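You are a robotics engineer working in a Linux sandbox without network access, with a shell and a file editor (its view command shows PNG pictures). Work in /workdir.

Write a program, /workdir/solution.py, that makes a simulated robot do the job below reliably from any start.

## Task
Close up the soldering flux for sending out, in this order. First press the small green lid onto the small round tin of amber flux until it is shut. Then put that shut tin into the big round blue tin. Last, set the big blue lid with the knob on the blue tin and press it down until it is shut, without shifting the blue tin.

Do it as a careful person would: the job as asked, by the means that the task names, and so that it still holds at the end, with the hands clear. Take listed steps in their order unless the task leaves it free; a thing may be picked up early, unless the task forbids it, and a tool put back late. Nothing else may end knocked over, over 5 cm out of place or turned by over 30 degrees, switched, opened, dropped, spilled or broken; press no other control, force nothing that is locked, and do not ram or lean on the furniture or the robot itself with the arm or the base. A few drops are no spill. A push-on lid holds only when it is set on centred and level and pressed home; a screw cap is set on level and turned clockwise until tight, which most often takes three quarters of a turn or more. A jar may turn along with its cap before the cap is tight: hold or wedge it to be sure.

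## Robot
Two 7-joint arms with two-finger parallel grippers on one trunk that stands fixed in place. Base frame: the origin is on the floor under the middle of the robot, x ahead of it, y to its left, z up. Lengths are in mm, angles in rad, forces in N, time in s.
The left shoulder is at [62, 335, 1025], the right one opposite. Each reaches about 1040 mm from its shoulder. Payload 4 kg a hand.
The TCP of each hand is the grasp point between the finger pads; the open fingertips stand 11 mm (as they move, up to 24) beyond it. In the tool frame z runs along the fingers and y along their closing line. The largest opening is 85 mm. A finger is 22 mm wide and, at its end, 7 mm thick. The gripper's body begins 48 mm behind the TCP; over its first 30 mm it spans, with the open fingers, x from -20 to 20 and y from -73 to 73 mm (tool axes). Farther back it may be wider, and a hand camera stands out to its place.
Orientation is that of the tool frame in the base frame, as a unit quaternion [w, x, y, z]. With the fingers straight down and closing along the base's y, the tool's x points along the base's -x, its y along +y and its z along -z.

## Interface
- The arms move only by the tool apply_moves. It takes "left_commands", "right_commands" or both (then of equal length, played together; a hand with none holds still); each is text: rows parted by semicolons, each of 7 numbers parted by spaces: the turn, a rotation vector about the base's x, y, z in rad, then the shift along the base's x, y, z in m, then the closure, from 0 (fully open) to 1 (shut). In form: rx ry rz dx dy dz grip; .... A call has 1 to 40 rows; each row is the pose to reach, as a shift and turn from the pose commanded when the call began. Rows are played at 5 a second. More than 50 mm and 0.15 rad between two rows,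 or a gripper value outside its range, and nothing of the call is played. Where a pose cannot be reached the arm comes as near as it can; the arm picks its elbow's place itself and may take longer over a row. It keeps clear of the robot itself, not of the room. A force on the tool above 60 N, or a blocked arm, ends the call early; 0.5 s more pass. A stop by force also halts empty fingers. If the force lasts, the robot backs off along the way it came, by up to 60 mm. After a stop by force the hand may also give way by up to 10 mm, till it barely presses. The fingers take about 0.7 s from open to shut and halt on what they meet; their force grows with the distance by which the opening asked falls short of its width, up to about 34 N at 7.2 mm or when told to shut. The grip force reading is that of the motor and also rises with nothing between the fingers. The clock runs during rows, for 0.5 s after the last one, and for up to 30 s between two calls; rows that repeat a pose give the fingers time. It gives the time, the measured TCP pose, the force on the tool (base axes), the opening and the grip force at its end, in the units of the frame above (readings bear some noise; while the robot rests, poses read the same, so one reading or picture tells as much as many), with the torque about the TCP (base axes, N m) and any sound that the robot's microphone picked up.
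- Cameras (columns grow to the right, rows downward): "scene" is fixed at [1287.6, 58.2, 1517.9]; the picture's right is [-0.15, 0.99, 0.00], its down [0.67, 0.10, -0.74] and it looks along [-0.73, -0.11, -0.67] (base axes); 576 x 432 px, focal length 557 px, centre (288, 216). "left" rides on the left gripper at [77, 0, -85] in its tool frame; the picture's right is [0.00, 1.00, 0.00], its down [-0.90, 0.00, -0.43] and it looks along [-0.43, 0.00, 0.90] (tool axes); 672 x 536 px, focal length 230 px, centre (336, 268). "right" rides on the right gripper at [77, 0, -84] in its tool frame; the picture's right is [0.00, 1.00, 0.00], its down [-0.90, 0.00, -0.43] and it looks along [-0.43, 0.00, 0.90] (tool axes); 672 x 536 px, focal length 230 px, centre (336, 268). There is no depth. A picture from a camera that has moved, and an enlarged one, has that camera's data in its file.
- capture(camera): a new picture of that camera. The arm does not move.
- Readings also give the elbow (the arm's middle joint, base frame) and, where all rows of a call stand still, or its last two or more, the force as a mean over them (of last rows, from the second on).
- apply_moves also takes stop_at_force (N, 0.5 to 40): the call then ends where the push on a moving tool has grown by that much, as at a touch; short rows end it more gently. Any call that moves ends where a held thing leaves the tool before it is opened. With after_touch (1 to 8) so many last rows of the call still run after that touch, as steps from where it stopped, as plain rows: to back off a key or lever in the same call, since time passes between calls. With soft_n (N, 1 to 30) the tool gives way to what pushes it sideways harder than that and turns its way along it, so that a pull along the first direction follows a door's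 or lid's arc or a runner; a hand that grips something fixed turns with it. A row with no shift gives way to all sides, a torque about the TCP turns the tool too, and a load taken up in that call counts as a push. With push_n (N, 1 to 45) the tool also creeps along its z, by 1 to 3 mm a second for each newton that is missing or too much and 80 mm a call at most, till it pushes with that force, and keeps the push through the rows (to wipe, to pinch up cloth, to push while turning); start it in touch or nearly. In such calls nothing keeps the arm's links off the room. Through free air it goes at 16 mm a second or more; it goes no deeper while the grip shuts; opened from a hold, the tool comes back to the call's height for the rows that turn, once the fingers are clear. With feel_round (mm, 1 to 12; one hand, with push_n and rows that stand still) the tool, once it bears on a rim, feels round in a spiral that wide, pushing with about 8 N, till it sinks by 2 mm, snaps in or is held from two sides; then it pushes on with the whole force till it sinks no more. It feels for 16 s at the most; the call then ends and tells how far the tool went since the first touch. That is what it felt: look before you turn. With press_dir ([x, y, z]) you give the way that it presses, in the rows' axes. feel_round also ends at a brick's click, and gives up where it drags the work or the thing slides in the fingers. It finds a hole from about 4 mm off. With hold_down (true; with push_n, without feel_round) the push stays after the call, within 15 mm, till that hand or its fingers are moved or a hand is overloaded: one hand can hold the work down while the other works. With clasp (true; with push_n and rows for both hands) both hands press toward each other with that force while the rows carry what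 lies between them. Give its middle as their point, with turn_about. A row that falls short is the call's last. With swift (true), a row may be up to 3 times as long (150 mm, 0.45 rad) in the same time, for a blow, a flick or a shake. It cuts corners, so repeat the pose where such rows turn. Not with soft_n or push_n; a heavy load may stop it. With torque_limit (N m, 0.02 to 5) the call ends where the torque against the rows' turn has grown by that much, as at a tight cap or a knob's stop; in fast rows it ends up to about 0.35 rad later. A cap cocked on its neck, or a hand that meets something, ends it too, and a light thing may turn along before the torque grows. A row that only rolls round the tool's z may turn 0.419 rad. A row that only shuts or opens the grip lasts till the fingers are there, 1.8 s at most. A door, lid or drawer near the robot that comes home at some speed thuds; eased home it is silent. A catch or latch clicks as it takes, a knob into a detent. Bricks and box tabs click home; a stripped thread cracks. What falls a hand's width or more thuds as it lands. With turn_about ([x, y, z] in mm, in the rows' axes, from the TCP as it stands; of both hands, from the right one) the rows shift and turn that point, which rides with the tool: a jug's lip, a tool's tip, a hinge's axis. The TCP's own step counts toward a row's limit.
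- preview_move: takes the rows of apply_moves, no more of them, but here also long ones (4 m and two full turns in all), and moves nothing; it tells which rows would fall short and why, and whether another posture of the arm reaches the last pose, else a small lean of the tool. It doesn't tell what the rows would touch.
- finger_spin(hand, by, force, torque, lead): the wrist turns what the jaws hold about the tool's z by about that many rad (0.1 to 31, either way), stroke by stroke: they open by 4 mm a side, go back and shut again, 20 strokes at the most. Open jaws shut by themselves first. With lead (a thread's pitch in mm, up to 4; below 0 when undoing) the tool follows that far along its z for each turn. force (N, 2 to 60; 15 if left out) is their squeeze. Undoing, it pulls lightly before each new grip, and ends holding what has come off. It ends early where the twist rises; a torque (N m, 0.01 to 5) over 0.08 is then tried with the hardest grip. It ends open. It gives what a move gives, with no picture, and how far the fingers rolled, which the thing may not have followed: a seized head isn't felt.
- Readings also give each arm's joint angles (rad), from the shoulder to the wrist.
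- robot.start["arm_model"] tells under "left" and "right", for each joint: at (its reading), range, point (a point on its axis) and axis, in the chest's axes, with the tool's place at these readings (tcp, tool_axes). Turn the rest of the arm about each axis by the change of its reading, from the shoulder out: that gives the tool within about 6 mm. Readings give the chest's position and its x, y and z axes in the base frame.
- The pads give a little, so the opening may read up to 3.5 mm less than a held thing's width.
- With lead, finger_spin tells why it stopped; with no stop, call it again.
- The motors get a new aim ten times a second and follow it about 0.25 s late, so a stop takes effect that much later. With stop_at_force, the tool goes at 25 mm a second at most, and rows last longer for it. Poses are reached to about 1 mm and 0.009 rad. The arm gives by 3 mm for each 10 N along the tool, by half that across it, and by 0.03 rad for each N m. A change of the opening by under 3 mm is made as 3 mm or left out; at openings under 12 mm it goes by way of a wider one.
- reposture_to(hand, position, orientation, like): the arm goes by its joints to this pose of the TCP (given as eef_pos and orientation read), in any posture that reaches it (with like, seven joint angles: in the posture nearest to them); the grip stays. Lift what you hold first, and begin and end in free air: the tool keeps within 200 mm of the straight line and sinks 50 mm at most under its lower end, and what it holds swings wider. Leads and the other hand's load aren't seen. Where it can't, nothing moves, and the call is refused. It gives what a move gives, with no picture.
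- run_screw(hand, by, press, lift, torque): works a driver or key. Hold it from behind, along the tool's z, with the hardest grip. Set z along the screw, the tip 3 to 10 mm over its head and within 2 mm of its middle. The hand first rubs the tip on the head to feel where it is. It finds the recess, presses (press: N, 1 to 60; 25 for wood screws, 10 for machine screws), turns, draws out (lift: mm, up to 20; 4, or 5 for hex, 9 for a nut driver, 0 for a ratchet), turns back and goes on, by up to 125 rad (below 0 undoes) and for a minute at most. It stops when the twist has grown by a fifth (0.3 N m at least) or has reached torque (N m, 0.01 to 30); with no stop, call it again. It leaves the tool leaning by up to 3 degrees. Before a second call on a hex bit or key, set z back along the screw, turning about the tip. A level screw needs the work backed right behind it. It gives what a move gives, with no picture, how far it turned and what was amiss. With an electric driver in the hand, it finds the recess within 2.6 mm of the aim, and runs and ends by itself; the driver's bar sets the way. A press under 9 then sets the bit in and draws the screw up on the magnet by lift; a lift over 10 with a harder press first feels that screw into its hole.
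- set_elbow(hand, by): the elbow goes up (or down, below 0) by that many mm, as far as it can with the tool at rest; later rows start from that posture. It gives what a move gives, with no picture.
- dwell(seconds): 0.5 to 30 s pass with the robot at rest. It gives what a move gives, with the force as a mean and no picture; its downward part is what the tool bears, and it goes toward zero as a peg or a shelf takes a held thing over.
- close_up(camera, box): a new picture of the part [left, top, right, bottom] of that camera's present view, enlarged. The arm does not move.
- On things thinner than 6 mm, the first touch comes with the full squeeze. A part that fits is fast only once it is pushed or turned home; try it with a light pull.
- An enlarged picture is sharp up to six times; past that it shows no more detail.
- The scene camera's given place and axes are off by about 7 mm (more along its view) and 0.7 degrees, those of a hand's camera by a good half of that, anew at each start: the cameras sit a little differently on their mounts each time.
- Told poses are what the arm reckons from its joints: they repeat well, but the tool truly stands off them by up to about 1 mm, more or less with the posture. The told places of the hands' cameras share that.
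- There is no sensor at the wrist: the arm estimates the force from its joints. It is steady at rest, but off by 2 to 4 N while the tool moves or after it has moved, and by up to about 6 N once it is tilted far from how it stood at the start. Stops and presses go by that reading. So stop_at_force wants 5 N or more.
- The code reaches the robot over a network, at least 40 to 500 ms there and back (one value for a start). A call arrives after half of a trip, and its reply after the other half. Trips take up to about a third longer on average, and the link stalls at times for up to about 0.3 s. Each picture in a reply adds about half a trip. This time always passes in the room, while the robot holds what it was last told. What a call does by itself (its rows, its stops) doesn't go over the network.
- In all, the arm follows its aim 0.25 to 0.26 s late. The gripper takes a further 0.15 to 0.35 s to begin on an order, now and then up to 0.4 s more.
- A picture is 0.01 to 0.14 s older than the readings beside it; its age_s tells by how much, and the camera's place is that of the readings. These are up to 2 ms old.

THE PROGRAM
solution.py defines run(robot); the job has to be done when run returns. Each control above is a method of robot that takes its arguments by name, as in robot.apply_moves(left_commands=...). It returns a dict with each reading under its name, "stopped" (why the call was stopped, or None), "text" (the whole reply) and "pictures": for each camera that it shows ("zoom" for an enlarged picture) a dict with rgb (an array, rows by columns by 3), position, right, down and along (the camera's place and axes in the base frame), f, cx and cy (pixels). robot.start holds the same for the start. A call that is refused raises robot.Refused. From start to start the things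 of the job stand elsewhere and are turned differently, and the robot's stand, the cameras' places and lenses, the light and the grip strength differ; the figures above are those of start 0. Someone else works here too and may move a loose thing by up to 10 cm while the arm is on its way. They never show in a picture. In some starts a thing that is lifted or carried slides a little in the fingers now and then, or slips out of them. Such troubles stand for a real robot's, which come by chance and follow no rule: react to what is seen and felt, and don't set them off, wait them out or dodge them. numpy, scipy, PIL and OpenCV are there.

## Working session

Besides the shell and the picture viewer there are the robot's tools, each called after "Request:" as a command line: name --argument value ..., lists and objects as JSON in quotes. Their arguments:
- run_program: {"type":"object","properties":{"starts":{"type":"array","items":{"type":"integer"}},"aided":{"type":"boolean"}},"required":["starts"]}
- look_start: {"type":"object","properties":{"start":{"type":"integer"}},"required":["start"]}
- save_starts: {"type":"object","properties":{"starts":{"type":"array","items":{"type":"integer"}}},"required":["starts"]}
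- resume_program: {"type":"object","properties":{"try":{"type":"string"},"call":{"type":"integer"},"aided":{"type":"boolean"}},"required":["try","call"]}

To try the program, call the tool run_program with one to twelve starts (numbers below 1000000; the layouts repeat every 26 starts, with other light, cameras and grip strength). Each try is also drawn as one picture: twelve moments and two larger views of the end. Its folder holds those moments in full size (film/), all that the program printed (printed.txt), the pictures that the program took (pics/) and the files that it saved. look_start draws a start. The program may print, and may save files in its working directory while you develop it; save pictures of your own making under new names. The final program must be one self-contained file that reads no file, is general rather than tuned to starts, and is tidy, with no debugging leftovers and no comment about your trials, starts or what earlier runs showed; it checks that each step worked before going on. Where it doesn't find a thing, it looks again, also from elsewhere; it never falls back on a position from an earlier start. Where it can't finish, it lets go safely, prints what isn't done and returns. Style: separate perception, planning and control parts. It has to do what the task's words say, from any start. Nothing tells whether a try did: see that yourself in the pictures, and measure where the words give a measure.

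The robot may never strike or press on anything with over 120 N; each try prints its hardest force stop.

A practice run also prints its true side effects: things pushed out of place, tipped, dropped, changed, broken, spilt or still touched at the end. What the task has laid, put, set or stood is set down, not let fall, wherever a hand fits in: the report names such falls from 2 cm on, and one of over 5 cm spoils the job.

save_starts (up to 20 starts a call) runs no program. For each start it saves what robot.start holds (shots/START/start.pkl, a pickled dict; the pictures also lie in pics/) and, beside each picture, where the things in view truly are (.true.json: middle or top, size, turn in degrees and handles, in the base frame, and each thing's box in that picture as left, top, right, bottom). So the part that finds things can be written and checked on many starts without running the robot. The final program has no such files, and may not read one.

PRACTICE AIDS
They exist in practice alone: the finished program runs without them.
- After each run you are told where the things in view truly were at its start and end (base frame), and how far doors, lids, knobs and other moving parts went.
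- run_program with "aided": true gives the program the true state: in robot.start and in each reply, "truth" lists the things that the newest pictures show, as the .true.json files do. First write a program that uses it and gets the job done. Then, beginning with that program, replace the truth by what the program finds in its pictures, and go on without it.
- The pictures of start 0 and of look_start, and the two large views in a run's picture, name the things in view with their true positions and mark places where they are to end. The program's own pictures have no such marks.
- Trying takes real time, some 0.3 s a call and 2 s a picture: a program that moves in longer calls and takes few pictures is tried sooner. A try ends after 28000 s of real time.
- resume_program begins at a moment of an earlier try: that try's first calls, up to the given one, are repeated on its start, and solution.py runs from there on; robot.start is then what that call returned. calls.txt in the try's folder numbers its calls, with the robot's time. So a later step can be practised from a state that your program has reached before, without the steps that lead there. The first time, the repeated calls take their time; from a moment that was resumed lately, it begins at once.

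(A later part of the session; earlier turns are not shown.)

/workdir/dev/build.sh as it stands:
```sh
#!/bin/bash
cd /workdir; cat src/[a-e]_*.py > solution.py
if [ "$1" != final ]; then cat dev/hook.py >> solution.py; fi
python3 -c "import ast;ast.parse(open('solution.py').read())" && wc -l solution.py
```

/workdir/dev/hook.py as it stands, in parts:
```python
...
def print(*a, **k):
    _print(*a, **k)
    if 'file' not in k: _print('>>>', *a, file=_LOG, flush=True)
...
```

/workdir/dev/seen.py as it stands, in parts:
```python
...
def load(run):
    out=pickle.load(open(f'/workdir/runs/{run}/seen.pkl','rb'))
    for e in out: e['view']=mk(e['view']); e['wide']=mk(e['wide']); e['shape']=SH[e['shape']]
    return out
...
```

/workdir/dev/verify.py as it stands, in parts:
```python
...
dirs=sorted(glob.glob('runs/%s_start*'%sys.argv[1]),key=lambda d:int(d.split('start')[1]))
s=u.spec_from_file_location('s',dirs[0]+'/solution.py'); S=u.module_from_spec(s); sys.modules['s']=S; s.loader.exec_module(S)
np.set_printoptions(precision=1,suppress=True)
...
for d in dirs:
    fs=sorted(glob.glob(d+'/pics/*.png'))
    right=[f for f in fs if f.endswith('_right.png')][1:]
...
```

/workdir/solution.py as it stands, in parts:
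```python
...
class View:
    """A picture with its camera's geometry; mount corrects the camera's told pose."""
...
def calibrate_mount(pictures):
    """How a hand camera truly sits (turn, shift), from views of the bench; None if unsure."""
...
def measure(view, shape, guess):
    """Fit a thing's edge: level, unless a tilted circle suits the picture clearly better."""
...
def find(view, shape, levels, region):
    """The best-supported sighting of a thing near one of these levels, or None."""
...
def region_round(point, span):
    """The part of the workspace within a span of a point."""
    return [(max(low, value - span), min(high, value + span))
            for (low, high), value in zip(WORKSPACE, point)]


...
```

View /workdir/dev/verify_032.png

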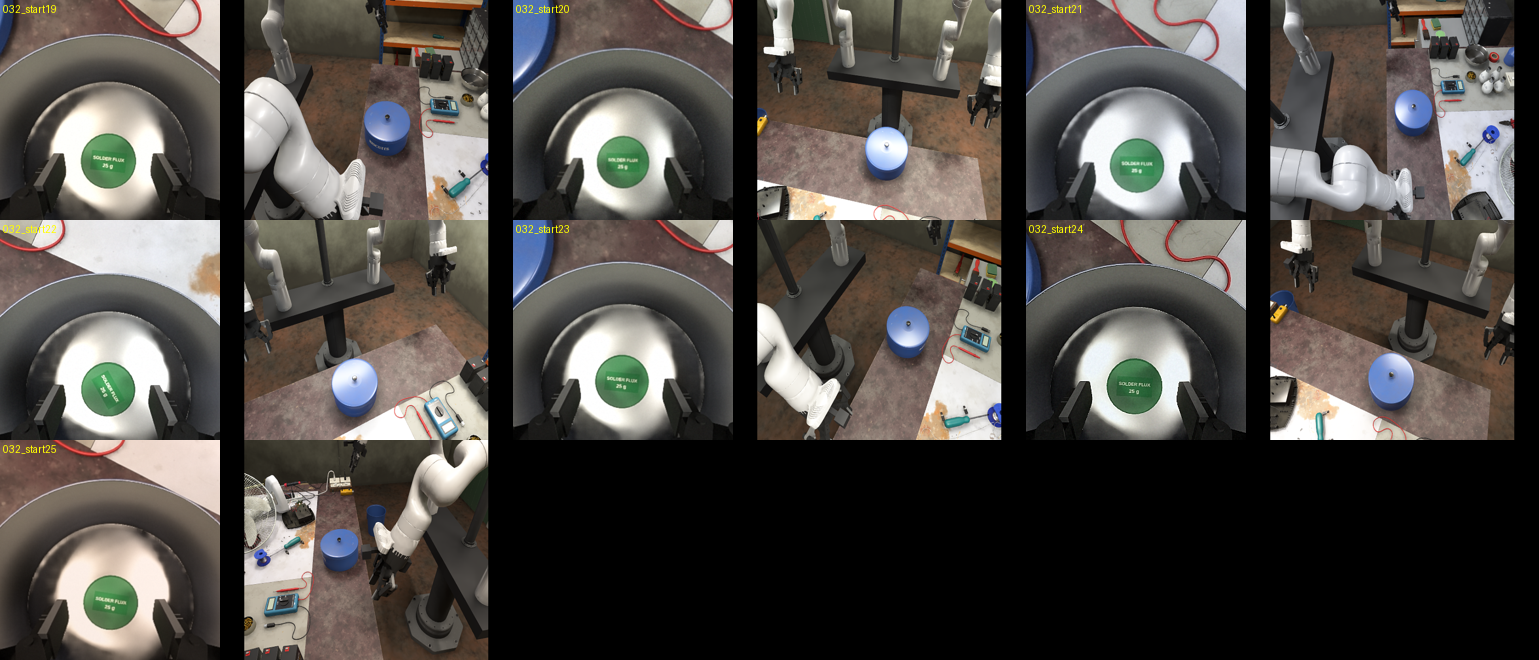

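```bash
cd /workdir && cat dev/hook.py; ls runs/032_start22/pics | tr '\n' ' '; cat dev/lg.sh
```

```text
# ---- development logging (not part of the final program)
import sys as _sys, pickle as _pickle, inspect as _inspect
np.set_printoptions(precision=2, suppress=True, linewidth=220)
_LOG = open('log.txt', 'w'); _TRUE = {}; _SEEN = []
_N = {'green lid': 'flux tin lid', 'flux tin': 'flux tin', 'blue lid': 'lid', 'blue tin': 'spares tin'}
def _log(*a): print(*a, file=_LOG, flush=True)
def _who():
    return '<'.join([f.function for f in _inspect.stack(0)[2:9] if f.function not in ('play', 'w', 'call', '<lambda>', 'persist', 'run', '_run', 'pack_flux_tin', '_lk')][:3])
class _Spy:
    def __init__(s, robot): s._r = robot; s.n = 0; s.start = robot.start; s.Refused = robot.Refused; s.note(robot.start)
    def note(s, r):
        for t in r.get('truth') or []:
            if t['name'] in _N.values():
                old = _TRUE.get(t['name'])
                _TRUE[t['name']] = t
    def __getattr__(s, name):
        def call(**kw):
            r = getattr(s._r, name)(**kw); s.n += 1; s.note(r)
            if name == 'apply_moves':
                n = 'left' if 'left_commands' in kw else 'right'
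                ex = [l[:110] for l in r['text'].split('\n') if not l.startswith(('left_', 'right_', 'chest', 'time_s', 'left joints allow', 'right joints allow', 'stops so far'))]
                ex = ['touch' if 'force on the tool changed' in l else l for l in ex]
                _log('#%d t%.0f' % (s.n, r['time_s']), _who(), n[0], r[n + '_eef_pos'], 'F', r[n + '_contact_force'], 'w', r[n + '_gripper_width'], 'j', np.round(r[n + '_joint angles'], 1).tolist()[3:], kw.get('push_n', ''), ex or '')
            elif 'heard' in r['text']: _log('   heard in', name, r['text'][-200:])
            return r
        return call
_sharpen = Camera.sharpen; _enl = Camera.enlarged
def _e(self, view, shape, sighting):
    v = _enl(self, view, shape, sighting); self._v = v
    return v
def _s(self, view, shape, sighting):
    r = _sharpen(self, view, shape, sighting); t = _TRUE.get(_N[shape.name])
    tr = None if t is None else np.r_[t['centre'][:2], t['centre'][2] - shape.height / 2]
    _SEEN.append(dict(shape=shape.name, view=self._v.__dict__, wide=view.__dict__, guess=(sighting.foot, sighting.axis), true=t, who=_who(), n=self.link.robot.n))
    _log('   see', _who(), shape.name, 'NONE' if r is None else '%s tilt %.1f sup %.2f' % (r.foot, np.degrees(r.tilt), r.support), '' if t is None or r is None else 'err %s truetilt %s' % (r.foot - tr, t['tilt']))
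    return r
Camera.sharpen = _s; Camera.enlarged = _e
_cal = calibrate_mount
def calibrate_mount(p):
    m = _cal(p); _log('   mount', None if m is None else (np.degrees(m[:3]), m[3:])); return m
_lu = Arm.line_up
def _l(self, point, target):
    _lu(self, point, target); _log('   lined up err', self.position + self.rotation.apply(point) - target)
Arm.line_up = _l
_print = print
def print(*a, **k):
    _print(*a, **k)
    if 'file' not in k: _print('>>>', *a, file=_LOG, flush=True)
_run = run
def run(robot):
    try: _run(_Spy(robot))
    finally: _pickle.dump(_SEEN, open('seen.pkl', 'wb'))
000_left.json 000_left.png 000_right.json 000_right.png 000_scene.json 000_scene.png 010_right.json 010_right.png 013_right.json 013_right.png 015_right.json 015_right.png 018_right.json 018_right.png 021_right.json 021_right.png 022_zoom.json 022_zoom.png 024_right.json 024_right.png 025_zoom.json 025_zoom.png 028_right.json 028_right.png 029_zoom.json 029_zoom.png 035_right.json 035_right.png 036_zoom.json 036_zoom.png 042_right.json 042_right.png 043_zoom.json 043_zoom.png 048_right.json 048_right.png 049_zoom.json 049_zoom.png 050_right.json 050_right.png 051_zoom.json 051_zoom.png 054_right.json 054_right.png 055_zoom.json 055_zoom.png 066_right.json 066_right.png 067_zoom.json 067_zoom.png 068_right.json 068_right.png 069_zoom.json 069_zoom.png 071_right.json 071_right.png 073_zoom.json 073_zoom.png 083_right.json 083_right.png 084_zoom.json 084_zoom.png 085_right.json 085_right.png 087_zoom.json 087_zoom.png 089_right.json 089_right.png 090_zoom.json 090_zoom.png 104_right.json 104_right.png 105_zoom.json 105_zoom.png 114_right.json 114_right.png 116_zoom.json 116_zoom.png 120_right.json 120_right.png 121_zoom.json 121_zoom.png 127_right.json 127_right.png 128_zoom.json 128_zoom.png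 132_right.json 132_right.png 134_right.json 134_right.png 135_zoom.json 135_zoom.png 139_right.json 139_right.png 140_zoom.json 140_zoom.png 141_right.json 141_right.png 142_zoom.json 142_zoom.png 147_right.json 147_right.png 148_zoom.json 148_zoom.png 154_left.json 154_left.png 156_left.json 156_left.png 159_left.json 159_left.png 161_left.json 161_left.png 163_left.json 163_left.png 164_zoom.json 164_zoom.png 167_left.json 167_left.png 168_zoom.json 168_zoom.png 173_left.json 173_left.png 174_zoom.json 174_zoom.png 179_left.json 179_left.png 180_zoom.json 180_zoom.png 184_left.json 184_left.png 185_zoom.json 185_zoom.png 186_left.json 186_left.png 187_zoom.json 187_zoom.png 189_left.json 189_left.png 191_zoom.json 191_zoom.png 205_left.json 205_left.png 206_zoom.json 206_zoom.png #!/bin/bash
# usage: lg.sh run [from] [to]
sed -e 's/ j \[[^]]*\]//' -e 's/shut_flux_tin/SF/; s/pack_flux_tin/PF/; s/shut_blue_tin/SB/; s/lower_until_touch/lower/; s/  */ /g' runs/$1/log.txt | grep -v "move<line_up\|move<calibrate\|move<travel<[a-z_]* [rl] [^\x27]*$\|move<get_ready\|set_opening\|rise_to\|move<hover\|move<move\|move<withdraw" | cut -c1-170 | sed -n "${2:-1},${3:-400}p"
```

```bash
cd /workdir && cat > dev/rp22.py <<'EOF'
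import sys,glob,json,numpy as np,importlib.util as u
from PIL import Image
d=sys.argv[1]
s=u.spec_from_file_location('s',d+'/solution.py'); S=u.module_from_spec(s); sys.modules['s']=S; s.loader.exec_module(S)
np.set_printoptions(precision=2,suppress=True)
def pic(f):
    j=json.load(open(f[:-4]+'.json')); j={k:np.array(v) if isinstance(v,list) else v for k,v in j.items()}; j['rgb']=np.array(Image.open(f).convert('RGB')); return j
fs=sorted(glob.glob(d+'/pics/*.png'))
right=[f for f in fs if f.endswith('_right.png')][1:]
m=S.calibrate_mount([pic(f) for f in right[:4]]); print(np.degrees(m[:3]),m[3:])
for f in right[4:]:
    v=S.View(pic(f),m); z=fs[fs.index(f)+1]
    out=[]
    for sh,lv in ((S.FLUX_TIN,(760.,)),(S.SMALL_LID,(760.,773.,790.,800.))):
        t=S.find(v,sh,lv,S.region_round(v.origin,200))
        if t and 'zoom' in z:
            t2=S.measure(S.View(pic(z),m),sh,t)
            if t2.support>sh.support: out.append('%s Z %s tilt %.1f sup %.2f'%(sh.name,t2.foot,np.degrees(t2.tilt),t2.support)); continue
        if t: out.append('%s w %s'%(sh.name,t.foot))
    print(f[-13:],v.origin,' | '.join(out))
EOF
python3 dev/rp22.py runs/032_start22
```

```text
[ 0.05 -0.31 -0.22] [ 3.18 -5.05 -0.47]
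021_right.png [ 762.7   -98.58 1029.54] green lid Z [ 830.08 -250.26  761.06] tilt 0.0 sup 0.67
024_right.png [ 832.75 -259.34 1029.4 ] flux tin w [ 695.96 -275.01  759.81] | green lid Z [ 830.17 -250.77  759.52] tilt 0.0 sup 1.00
028_right.png [ 700.03 -279.79 1029.52] flux tin Z [ 696.02 -274.52  760.2 ] tilt 0.0 sup 1.00 | green lid w [ 829.16 -250.41  761.86]
035_right.png [ 854.34 -219.76  933.6 ] green lid Z [ 829.98 -250.64  760.27] tilt 0.0 sup 1.00
042_right.png [ 854.24 -219.55  892.3 ] green lid Z [ 830.1  -250.6   760.41] tilt 0.0 sup 0.93
048_right.png [ 712.53 -341.99  932.61] flux tin Z [ 696.01 -274.92  760.3 ] tilt 0.0 sup 1.00 | green lid w [ 672.68 -342.66  797.91]
050_right.png [ 712.53 -341.99  932.61] flux tin w [ 695.99 -274.88  760.3 ] | green lid Z [ 673.32 -342.69  800.59] tilt 0.0 sup 0.90
054_right.png [ 735.03 -274.19  932.11] green lid Z [ 695.84 -274.95  800.23] tilt 0.0 sup 0.96
066_right.png [ 712.53 -341.79  933.92] flux tin Z [ 698.13 -275.17  760.22] tilt 0.0 sup 1.00 | green lid w [ 672.67 -342.38  799.16]
068_right.png [ 712.53 -341.79  933.92] flux tin w [ 698.1  -275.11  760.08] | green lid Z [ 673.37 -342.51  801.93] tilt 0.0 sup 0.92
071_right.png [ 737.32 -274.19  933.42] green lid Z [ 698.09 -274.87  801.3 ] tilt 0.0 sup 0.96
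083_right.png [ 715.12 -341.71  932.99] flux tin Z [ 700.1  -274.91  760.23] tilt 0.0 sup 1.00 | green lid w [ 674.47 -342.29  798.47]
085_right.png [ 715.22 -341.71  933.09] flux tin w [ 700.07 -274.95  760.21] | green lid Z [ 675.33 -342.42  801.4 ] tilt 0.0 sup 0.93
089_right.png [ 738.92 -274.3   932.44] green lid Z [ 699.94 -275.28  800.47] tilt 0.0 sup 0.95
104_right.png [ 740.52 -274.6   961.83] green lid Z [ 702.22 -274.78  773.19] tilt 0.0 sup 0.73
114_right.png [ 739.92 -274.49  961.51] green lid Z [ 701.04 -274.64  772.28] tilt 0.0 sup 0.73
120_right.png [ 737.62 -274.3   933.31] green lid Z [ 701.11 -274.45  772.38] tilt 0.0 sup 1.00
127_right.png [ 737.22 -274.3   892.53] green lid Z [ 701.13 -274.69  772.61] tilt 0.0 sup 0.88
132_right.png [ 708.02 -332.6   914.53] green lid w [ 671.51 -332.86  792.33]
134_right.png [ 794.9  -266.65  914.85] green lid Z [ 761.2  -278.71  794.74] tilt 0.0 sup 0.86
139_right.png [ 802.7   -75.65 1003.74] 
141_right.png [ 802.7   -75.65 1003.54] 
147_right.png [802.6  -76.05 941.54] green lid Z [768.47 -88.38 775.74] tilt 0.0 sup 1.00
```

```bash
cd /workdir && cp solution.py dev/solution_final_v4.py && dev/build.sh
```

```text
1257 solution.py
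```

Request:
run_program --starts '[22]' --aided true

```text
start 22: the program ran to its end; ended at 482 s after 233 calls; force stops 0; side effects: none; picture: runs/033_start22/film.png
truly, at the start (base frame, mm): flux tin middle [696.0, -274.0, 769.0], turned 85.0 degrees; spares tin middle [760.0, -91.0, 802.0], turned -90.0 degrees; lid middle [740.0, 300.0, 777.0], turned -90.0 degrees
truly, at the end (base frame, mm): spares tin middle [760.0, -91.0, 802.0], turned -90.0 degrees; lid middle [760.0, -91.0, 848.0], turned -116.0 degrees; torch charging plug middle [688.0, -651.0, 797.0], turned -90.0 degrees; torch slider middle [631.0, -655.0, 792.0], slid to 0.0 (shut 0.0, open 7.0); yellow torch middle [649.0, -655.0, 775.0], turned -90.0 degrees; six volt battery middle [915.0, 445.0, 813.0], turned -93.0 degrees; soldering iron switch middle [649.0, -735.0, 800.0], turned to -12.0 degrees (shut -12.0, open 12.0); power strip switch middle [741.0, -735.0, 800.0], turned to 12.0 degrees (shut -12.0, open 12.0); six volt battery middle [975.0, 441.0, 813.0], turned -89.0 degrees; black meter lead middle [925.0, 283.0, 763.0]; worn power switch button middle [981.0, -528.0, 807.0], slid to -0.0 (shut 0.0, open 3.0); fan bottom plate middle [1004.0, -414.0, 787.0], turned -68.0 degrees; worn power switch middle [989.0, -514.0, 805.0], turned -118.0 degrees; soldering iron plug middle [653.0, -808.0, 810.0], turned -90.0 degrees; red battery connector middle [1011.0, -422.0, 807.0], turned -68.0 degrees; power strip cord middle [845.0, -735.0, 790.0]
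truly, parts that move: torch slider slides from 0 (shut) to 7 (open) mm: 0 at the start, 0 to 0 on the way, 0 at the end; soldering iron switch turns from -12 (shut) to 12 (open) degrees: -12 at the start, -12 to -12 on the way, -12 at the end; power strip switch turns from -12 (shut) to 12 (open) degrees: 12 at the start, 12 to 12 on the way, 12 at the end; new power switch button slides from 0 (shut) to 3 (open) mm: -0 at the start, -0 to -0 on the way, -0 at the end; worn power switch button slides from 0 (shut) to 3 (open) mm: -0 at the start, -0 to -0 on the way, -0 at the end; fan speed slider slides from 0 (shut) to 5 (open) mm: 0 at the start, 0 to 0 on the way, 0 at the end; voltmeter dial turns from 0 (shut) to 90 (open) degrees: 0 at the start, 0 to 0 on the way, 0 at the end; brass wool slides from 0 (shut) to 11 (open) mm: -0 at the start, -0 to -0 on the way, -0 at the end
Setback: the right hand was stopped on its way (stopped in row 8 (right hand): the held thing left the tool; the commanded pose is now the measured one).
Setback: the green lid did not lie flat.
Setback: the left hand was stopped on its way (stopped in row 8 (left hand): the held thing left the tool; the commanded pose is now the measured one).
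Setback: the left hand was stopped on its way (stopped in row 7 (left hand): the held thing left the tool; the commanded pose is now the measured one).
All three steps are done.
```

```bash
cd /workdir && dev/lg.sh 033_start22 | cut -c1-190
```

```text
 mount (array([ 0.03, -0.42, -0.07]), array([ 3.44, -4.61, -1.17]))
 see look<search blue tin [759.28 -91.81 760.16] tilt 0.0 sup 0.76 err [-0.72 -0.81 0.66] truetilt 0
 see look<search<SF green lid [ 829.39 -250.53 760.29] tilt 0.0 sup 1.00 err [-0.61 -0.53 0.29] truetilt 0
 see look<search<SF flux tin [ 695.52 -274.59 761.06] tilt 0.0 sup 1.00 err [-0.48 -0.59 1.06] truetilt 0
#23 t64 move<go_over<travel r [829.5, -250.0, 920.5] F [-0.6, 0.2, -0.9] w 69.2 
#24 t66 move<travel<approach r [829.2, -249.8, 824.5] F [-0.7, 1.5, 0.0] w 69.2 
 see look<search<approach green lid [ 829.79 -250.9 760.88] tilt 0.0 sup 1.00 err [-0.21 -0.9 0.88] truetilt 0
#27 t70 move<approach<take r [829.8, -251.5, 796.4] F [0.4, 1.4, -0.8] w 69.2 
#28 t73 lower<take<SF r [830.0, -251.0, 779.9] F [-0.7, 0.8, 0.4] w 69.2 ['touch']
#29 t74 move<take<SF r [830.2, -250.7, 782.3] F [0.9, 2.3, -1.4] w 69.2 
 see check_load<take<SF green lid [ 829.78 -251.05 761.26] tilt 0.0 sup 0.90 err [-0.22 -1.05 1.26] truetilt 0
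#34 t86 move<go_over<travel r [673.1, -343.0, 822.0] F [0.5, 2.2, -0.8] w 57.7 
 see look<hold_over<set_on flux tin [ 695.38 -274.72 761.3 ] tilt 0.0 sup 1.00 err [-0.62 -0.72 1.3 ] truetilt 0
 see check_load<load_dip<hold_over green lid [ 673.14 -343.24 796.47] tilt 0.0 sup 0.90 err [-0.86 -0.24 1.47] truetilt 2
#39 t91 move<hold_over<set_on r [694.3, -276.7, 826.3] F [0.5, -0.7, -0.7] w 46.3 ['stopped in row 8 (right hand): the held thing left the tool; the commanded pose is now
>>> Setback: the right hand was stopped on its way (stopped in row 8 (right hand): the held thing left the tool; the commanded pose is now the measured one).
#40 t92 recover r [694.5, -276.6, 826.4] F [1.4, 0.4, -1.5] w 46.3 
 see look<search blue tin [759.41 -91.45 760.29] tilt 0.0 sup 0.73 err [-0.59 -0.45 0.79] truetilt 0
 see look<search<SF green lid [ 685.57 -297.54 773.79] tilt 20.2 sup 0.89 err [0.57 1.46 1.79] truetilt 24
#50 t113 move<go_over<travel r [684.0, -300.9, 919.7] F [1.3, 1.3, -1.0] w 69.2 
#51 t115 move<travel<approach r [683.6, -300.8, 824.9] F [0.8, 1.0, -0.3] w 69.2 
 see look<search<approach green lid [ 685.72 -297.73 772.99] tilt 19.8 sup 0.83 err [0.72 1.27 0.99] truetilt 24
#54 t119 move<approach<take r [684.2, -300.6, 808.4] F [-0.9, 1.5, -0.4] w 69.2 
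#55 t123 lower<take<SF r [685.0, -300.7, 779.9] F [0.2, 0.0, 0.5] w 69.2 ['touch']
#56 t124 move<take<SF r [684.6, -300.6, 782.0] F [0.7, 0.8, -1.2] w 69.2 
 see check_load<take<SF green lid [ 685.53 -297.54 771.76] tilt 19.1 sup 0.85 err [ 0.53 1.46 -0.24] truetilt 25
>>> Setback: the green lid did not lie flat.
#60 t129 recover r [684.4, -300.6, 783.1] F [0.7, 1.2, 0.0] w 58.5 
#62 t135 move<go_over<travel r [828.9, -252.4, 807.4] F [0.3, 0.4, -0.5] w 58.5 
#63 t137 move<travel<set_back r [828.6, -252.3, 799.5] F [0.9, 1.6, -0.2] w 58.5 
#64 t140 lower<set_back<recover r [829.4, -251.9, 782.3] F [2.2, 0.7, 0.3] w 58.5 ['touch']
 see look<search blue tin [759.33 -91.77 760.12] tilt 0.0 sup 0.73 err [-0.67 -0.77 0.62] truetilt 0
 see look<search<SF green lid [ 829.66 -251.06 760.49] tilt 0.0 sup 1.00 err [-0.34 -0.06 0.49] truetilt 0
 see look<search<SF flux tin [ 695.17 -274.25 760.92] tilt 0.0 sup 1.00 err [-0.83 -0.25 0.92] truetilt 0
#77 t165 move<go_over<travel r [829.3, -249.9, 919.3] F [1.1, 0.7, -0.9] w 69.7 
#78 t167 move<travel<approach r [829.6, -250.8, 824.0] F [1.2, 1.1, -1.3] w 69.7 
 see look<search<approach green lid [ 829.97 -251.74 760.9 ] tilt 0.0 sup 1.00 err [-0.03 -0.74 0.9 ] truetilt 0
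#81 t171 move<approach<take r [829.6, -251.6, 796.8] F [0.4, 0.3, -0.3] w 69.7 
#82 t174 lower<take<SF r [830.3, -251.5, 781.1] F [-0.3, 1.5, 0.4] w 64.7 ['touch']
#83 t176 move<take<SF r [830.0, -251.3, 782.0] F [0.1, 1.6, -0.9] w 68.9 
 see check_load<take<SF green lid [ 829.9 -251.73 761.15] tilt 0.0 sup 0.92 err [-0.1 -0.73 1.15] truetilt 0
#88 t187 move<go_over<travel r [672.5, -341.1, 821.0] F [1.9, 2.4, -1.2] w 58.5 
 see look<hold_over<set_on flux tin [ 695.48 -274.74 761.16] tilt 0.0 sup 1.00 err [-0.52 -0.74 1.16] truetilt 0
 see check_load<load_dip<hold_over green lid [ 672.72 -342.04 798.87] tilt 0.0 sup 0.95 err [-0.28 -1.04 0.87] truetilt 0
#93 t192 move<hold_over<set_on r [694.9, -273.7, 821.4] F [0.7, 0.3, -1.0] w 58.5 
 see check_load<load_dip<hold_over green lid [ 695.17 -274.62 799.38] tilt 0.0 sup 0.95 err [-0.83 -0.62 0.38] truetilt 0
#96 t197 move<hook_over<set_on r [688.1, -274.6, 808.5] F [1.0, 0.4, -0.8] w 58.5 
#97 t199 move<hook_over<set_on r [688.2, -274.7, 800.5] F [1.2, 1.3, -0.5] w 58.5 
#98 t201 move<hook_over<set_on r [692.7, -273.9, 800.3] F [-0.1, 1.0, 0.0] w 58.5 
#99 t204 move<hook_over<set_on r [696.5, -274.1, 797.6] F [-0.4, -0.2, 2.0] w 58.5 
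#100 t206 lower<set_on<SF r [697.1, -273.8, 796.2] F [0.2, 0.5, 0.6] w 58.0 ['touch']
#105 t217 move<go_over<travel r [696.8, -274.0, 852.7] F [0.5, 0.8, -1.6] w 0.0 
 see look<search<approach green lid [ 697.23 -274.12 774.23] tilt 0.0 sup 0.73 err [-0.77 -0.12 1.23] truetilt 0
#108 t220 move<approach<press_home r [696.9, -274.1, 816.1] F [1.0, 2.7, -0.6] w 0.0 
#109 t223 lower<press_home<SF r [697.3, -274.0, 808.2] F [-0.4, 1.1, -0.7] w 0.0 ['touch']
#110 t225 push<press<press_shut r [697.4, -274.2, 807.7] F [0.4, 1.0, 10.2] w 0.0 10 
#111 t228 push<press<press_shut r [697.2, -274.0, 807.2] F [0.1, 0.9, 17.4] w 0.0 17 
#112 t230 push<press<press_shut r [696.9, -274.3, 805.9] F [-2.2, 1.0, 25.3] w 0.0 24 ['heard: snap']
#113 t232 push<press<press_shut r [696.2, -274.3, 806.6] F [1.8, 0.7, 1.6] w 0.0 2 
 see look<search<lift_flux_tin green lid [ 696.31 -274.3 772.99] tilt 0.0 sup 0.74 err [-0.69 -0.3 0.99] truetilt 0
#118 t240 move<go_over<travel r [693.8, -274.6, 849.8] F [0.3, 0.8, -1.6] w 69.2 
#119 t242 move<travel<approach r [693.0, -274.3, 821.4] F [1.0, 1.8, -1.0] w 69.2 
 see look<search<approach green lid [ 696.3 -274.35 773.08] tilt 0.0 sup 1.00 err [-0.7 -0.35 1.08] truetilt 0
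#122 t246 move<approach<take r [693.3, -274.3, 806.0] F [1.8, 0.9, -1.1] w 69.2 
#123 t249 lower<take<lift_flux_tin r [693.2, -275.0, 779.9] F [0.5, 2.3, 0.3] w 69.2 ['touch']
#124 t251 move<take<lift_flux_tin r [693.4, -275.0, 782.5] F [0.8, 1.6, -1.1] w 69.2 
 see check_load<take<lift_flux_tin green lid [ 696.81 -274.68 773.3 ] tilt 0.0 sup 0.89 err [-0.19 -0.68 1.3 ] truetilt 0
#129 t259 move<go_over<lift_flux_tin r [670.2, -341.8, 805.0] F [1.2, 1.6, -1.6] w 58.0 
#131 t264 move<go_over<lower_into_blue_tin r [758.7, -279.6, 804.8] F [0.2, 1.5, -2.0] w 58.0 
 see check_load<lower_into_blue_tin green lid [ 761.86 -279.16 795.87] tilt 0.0 sup 0.90 err [-1.14 -1.16 0.87] truetilt 0
#135 t273 move<go_over<travel r [764.5, -89.0, 892.6] F [1.9, 2.4, -1.4] w 58.0 
 see look<lower_into_blue_tin blue tin [759.45 -91.6 760.21] tilt 0.0 sup 0.62 err [-0.55 -0.6 0.71] truetilt 0
 see check_load<lower_into_blue_tin green lid [767.75 -88.53 883.05] tilt 0.0 sup 0.95 err [-0.25 -0.53 1.05] truetilt 0
#140 t282 lower<lower_into_blue_tin r [764.7, -89.2, 786.9] F [1.1, 1.4, 0.2] w 58.0 ['touch']
 see look<search green lid [767.61 -88.82 776.44] tilt 0.0 sup 1.00 err [-0.39 -0.82 0.44] truetilt 0
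#145 t289 recover r [764.2, -89.4, 831.9] F [0.7, 2.7, -2.8] w 69.7 
 mount (array([ 0.35, -0.01, -0.02]), array([ 0.46, -0.87, 1.86]))
 see look<search<SB blue lid [738.22 300.13 759.39] tilt 0.0 sup 1.00 err [-1.78 0.13 -0.61] truetilt 0
 see look<search<SB blue tin [758.5 -90.6 759.24] tilt 0.0 sup 0.75 err [-1.5 0.4 -0.26] truetilt 0
#163 t338 move<go_over<travel l [736.3, 300.8, 919.9] F [-0.2, -3.6, -0.9] w 46.3 
#164 t340 move<travel<approach l [736.8, 300.2, 846.6] F [-1.4, -2.2, 2.0] w 46.3 
 see look<search<approach blue lid [737.97 300.08 759.74] tilt 0.0 sup 0.83 err [-2.03 0.08 -0.26] truetilt 0
#167 t344 move<approach<take l [736.3, 300.9, 825.9] F [-0.8, -1.2, 1.6] w 46.3 
#168 t348 lower<take<SB l [736.3, 299.9, 802.3] F [-2.0, 0.5, 1.7] w 46.3 ['touch']
#169 t349 move<take<SB l [736.8, 299.9, 804.1] F [-1.3, 0.3, -0.2] w 46.3 
 see check_load<take<SB blue lid [737.8 299.52 760.35] tilt 0.0 sup 0.69 err [-2.2 0.52 0.35] truetilt 0
>>> Setback: the left hand was stopped on its way (stopped in row 8 (left hand): the held thing left the tool; the commanded pose is now the measured one).
#174 t357 recover l [736.4, 300.4, 887.2] F [-0.4, 0.4, 2.0] w 10.4 
 see look<search<SB blue lid [738.85 300.13 759.32] tilt 0.0 sup 0.85 err [-2.15 0.13 -0.68] truetilt 0
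 see look<search<SB blue tin [758.38 -90.93 759.38] tilt 0.0 sup 0.73 err [-1.62 0.07 -0.12] truetilt 0
#182 t376 move<go_over<travel l [737.1, 300.2, 919.8] F [-0.6, -1.6, -0.1] w 46.3 
#183 t378 move<travel<approach l [736.8, 300.2, 845.9] F [-1.1, -2.4, 0.8] w 46.3 
 see look<search<approach blue lid [738.59 300.12 759.85] tilt 0.0 sup 0.83 err [-2.41 0.12 -0.15] truetilt 0
#186 t382 move<approach<take l [736.8, 300.6, 826.1] F [-1.3, -0.7, 1.7] w 46.3 
#187 t386 lower<take<SB l [737.2, 299.7, 802.2] F [0.2, -1.0, 3.1] w 46.3 ['touch']
#188 t387 move<take<SB l [737.1, 299.6, 804.5] F [1.4, -0.6, 2.4] w 46.3 
 see check_load<take<SB blue lid [738.95 299.91 760.19] tilt 0.0 sup 0.69 err [-2.05 -0.09 0.19] truetilt 0
>>> Setback: the left hand was stopped on its way (stopped in row 7 (left hand): the held thing left the tool; the commanded pose is now the measured one).
#193 t395 recover l [736.8, 300.1, 871.8] F [-1.5, -2.5, 1.0] w 10.4 
 see look<search<SB blue lid [737.51 300.05 759.2 ] tilt 0.0 sup 0.85 err [-2.49 0.05 -0.8 ] truetilt 0
 see look<search<SB blue tin [758.47 -90.95 759.33] tilt 0.0 sup 0.73 err [-1.53 0.05 -0.17] truetilt 0
#202 t415 move<go_over<travel l [735.7, 299.8, 920.2] F [0.6, 0.4, 0.9] w 46.3 
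#203 t417 move<travel<approach l [735.7, 300.2, 846.2] F [1.5, -0.9, 0.4] w 46.3 
 see look<search<approach blue lid [737.55 300.28 759.86] tilt 0.0 sup 0.82 err [-2.45 0.28 -0.14] truetilt 0
#206 t421 move<approach<take l [735.6, 300.2, 825.7] F [-0.9, -2.5, 0.6] w 46.3 
#207 t425 lower<take<SB l [735.8, 301.2, 802.1] F [-2.4, -0.9, 2.5] w 46.3 ['touch']
#208 t426 move<take<SB l [735.8, 299.8, 804.4] F [-2.7, -2.1, 0.8] w 46.3 
 see check_load<take<SB blue lid [737.56 299.76 760.11] tilt 0.0 sup 0.69 err [-1.44 -0.24 0.11] truetilt 0
#213 t439 move<go_over<travel l [749.7, 49.6, 923.4] F [0.3, -2.0, -1.8] w 20.3 
 see look<hold_over<set_on blue tin [758.2 -91.11 759.43] tilt 0.0 sup 0.54 err [-1.8 -0.11 -0.07] truetilt 0
 see check_load<load_dip<hold_over blue lid [750.34 48.05 879.05] tilt 0.0 sup 0.69 err [-2.66 0.05 0.05] truetilt 0
#218 t446 move<hold_over<set_on l [757.0, -89.5, 923.0] F [-0.9, -1.5, -1.1] w 20.3 
 see check_load<load_dip<hold_over blue lid [758.53 -91.48 878.8 ] tilt 0.0 sup 0.69 err [-1.47 0.52 -0.2 ] truetilt 0
 lined up err [ 0.13 0.23 -0.03]
#223 t457 lower<set_on<SB l [757.0, -89.0, 876.5] F [-0.4, -0.9, 1.9] w 20.3 ['touch']
#224 t459 push<press<press_shut l [756.5, -88.6, 875.4] F [1.7, -1.8, 8.3] w 20.3 10 ['heard: snap']
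#225 t462 push<press<press_shut l [756.4, -88.5, 875.4] F [1.3, -1.3, 15.7] w 20.3 17 
#226 t464 push<press<press_shut l [756.2, -88.4, 875.3] F [0.4, -1.5, 23.1] w 20.3 24 
#227 t466 push<press<press_shut l [756.7, -88.8, 875.4] F [-3.0, 0.1, 3.3] w 20.3 2 
 see look<search<SB blue lid [758.12 -90.83 830.81] tilt 0.0 sup 0.83 err [-1.88 0.17 -0.19] truetilt 0
#232 t474 recover l [757.6, -89.7, 919.2] F [0.8, -0.2, 2.0] w 46.3 
>>> All three steps are done.
```

```bash
cd /workdir && dev/build.sh final && cmp solution.py dev/solution_final_v4.py && echo same
```

```text
1203 solution.py
same
```

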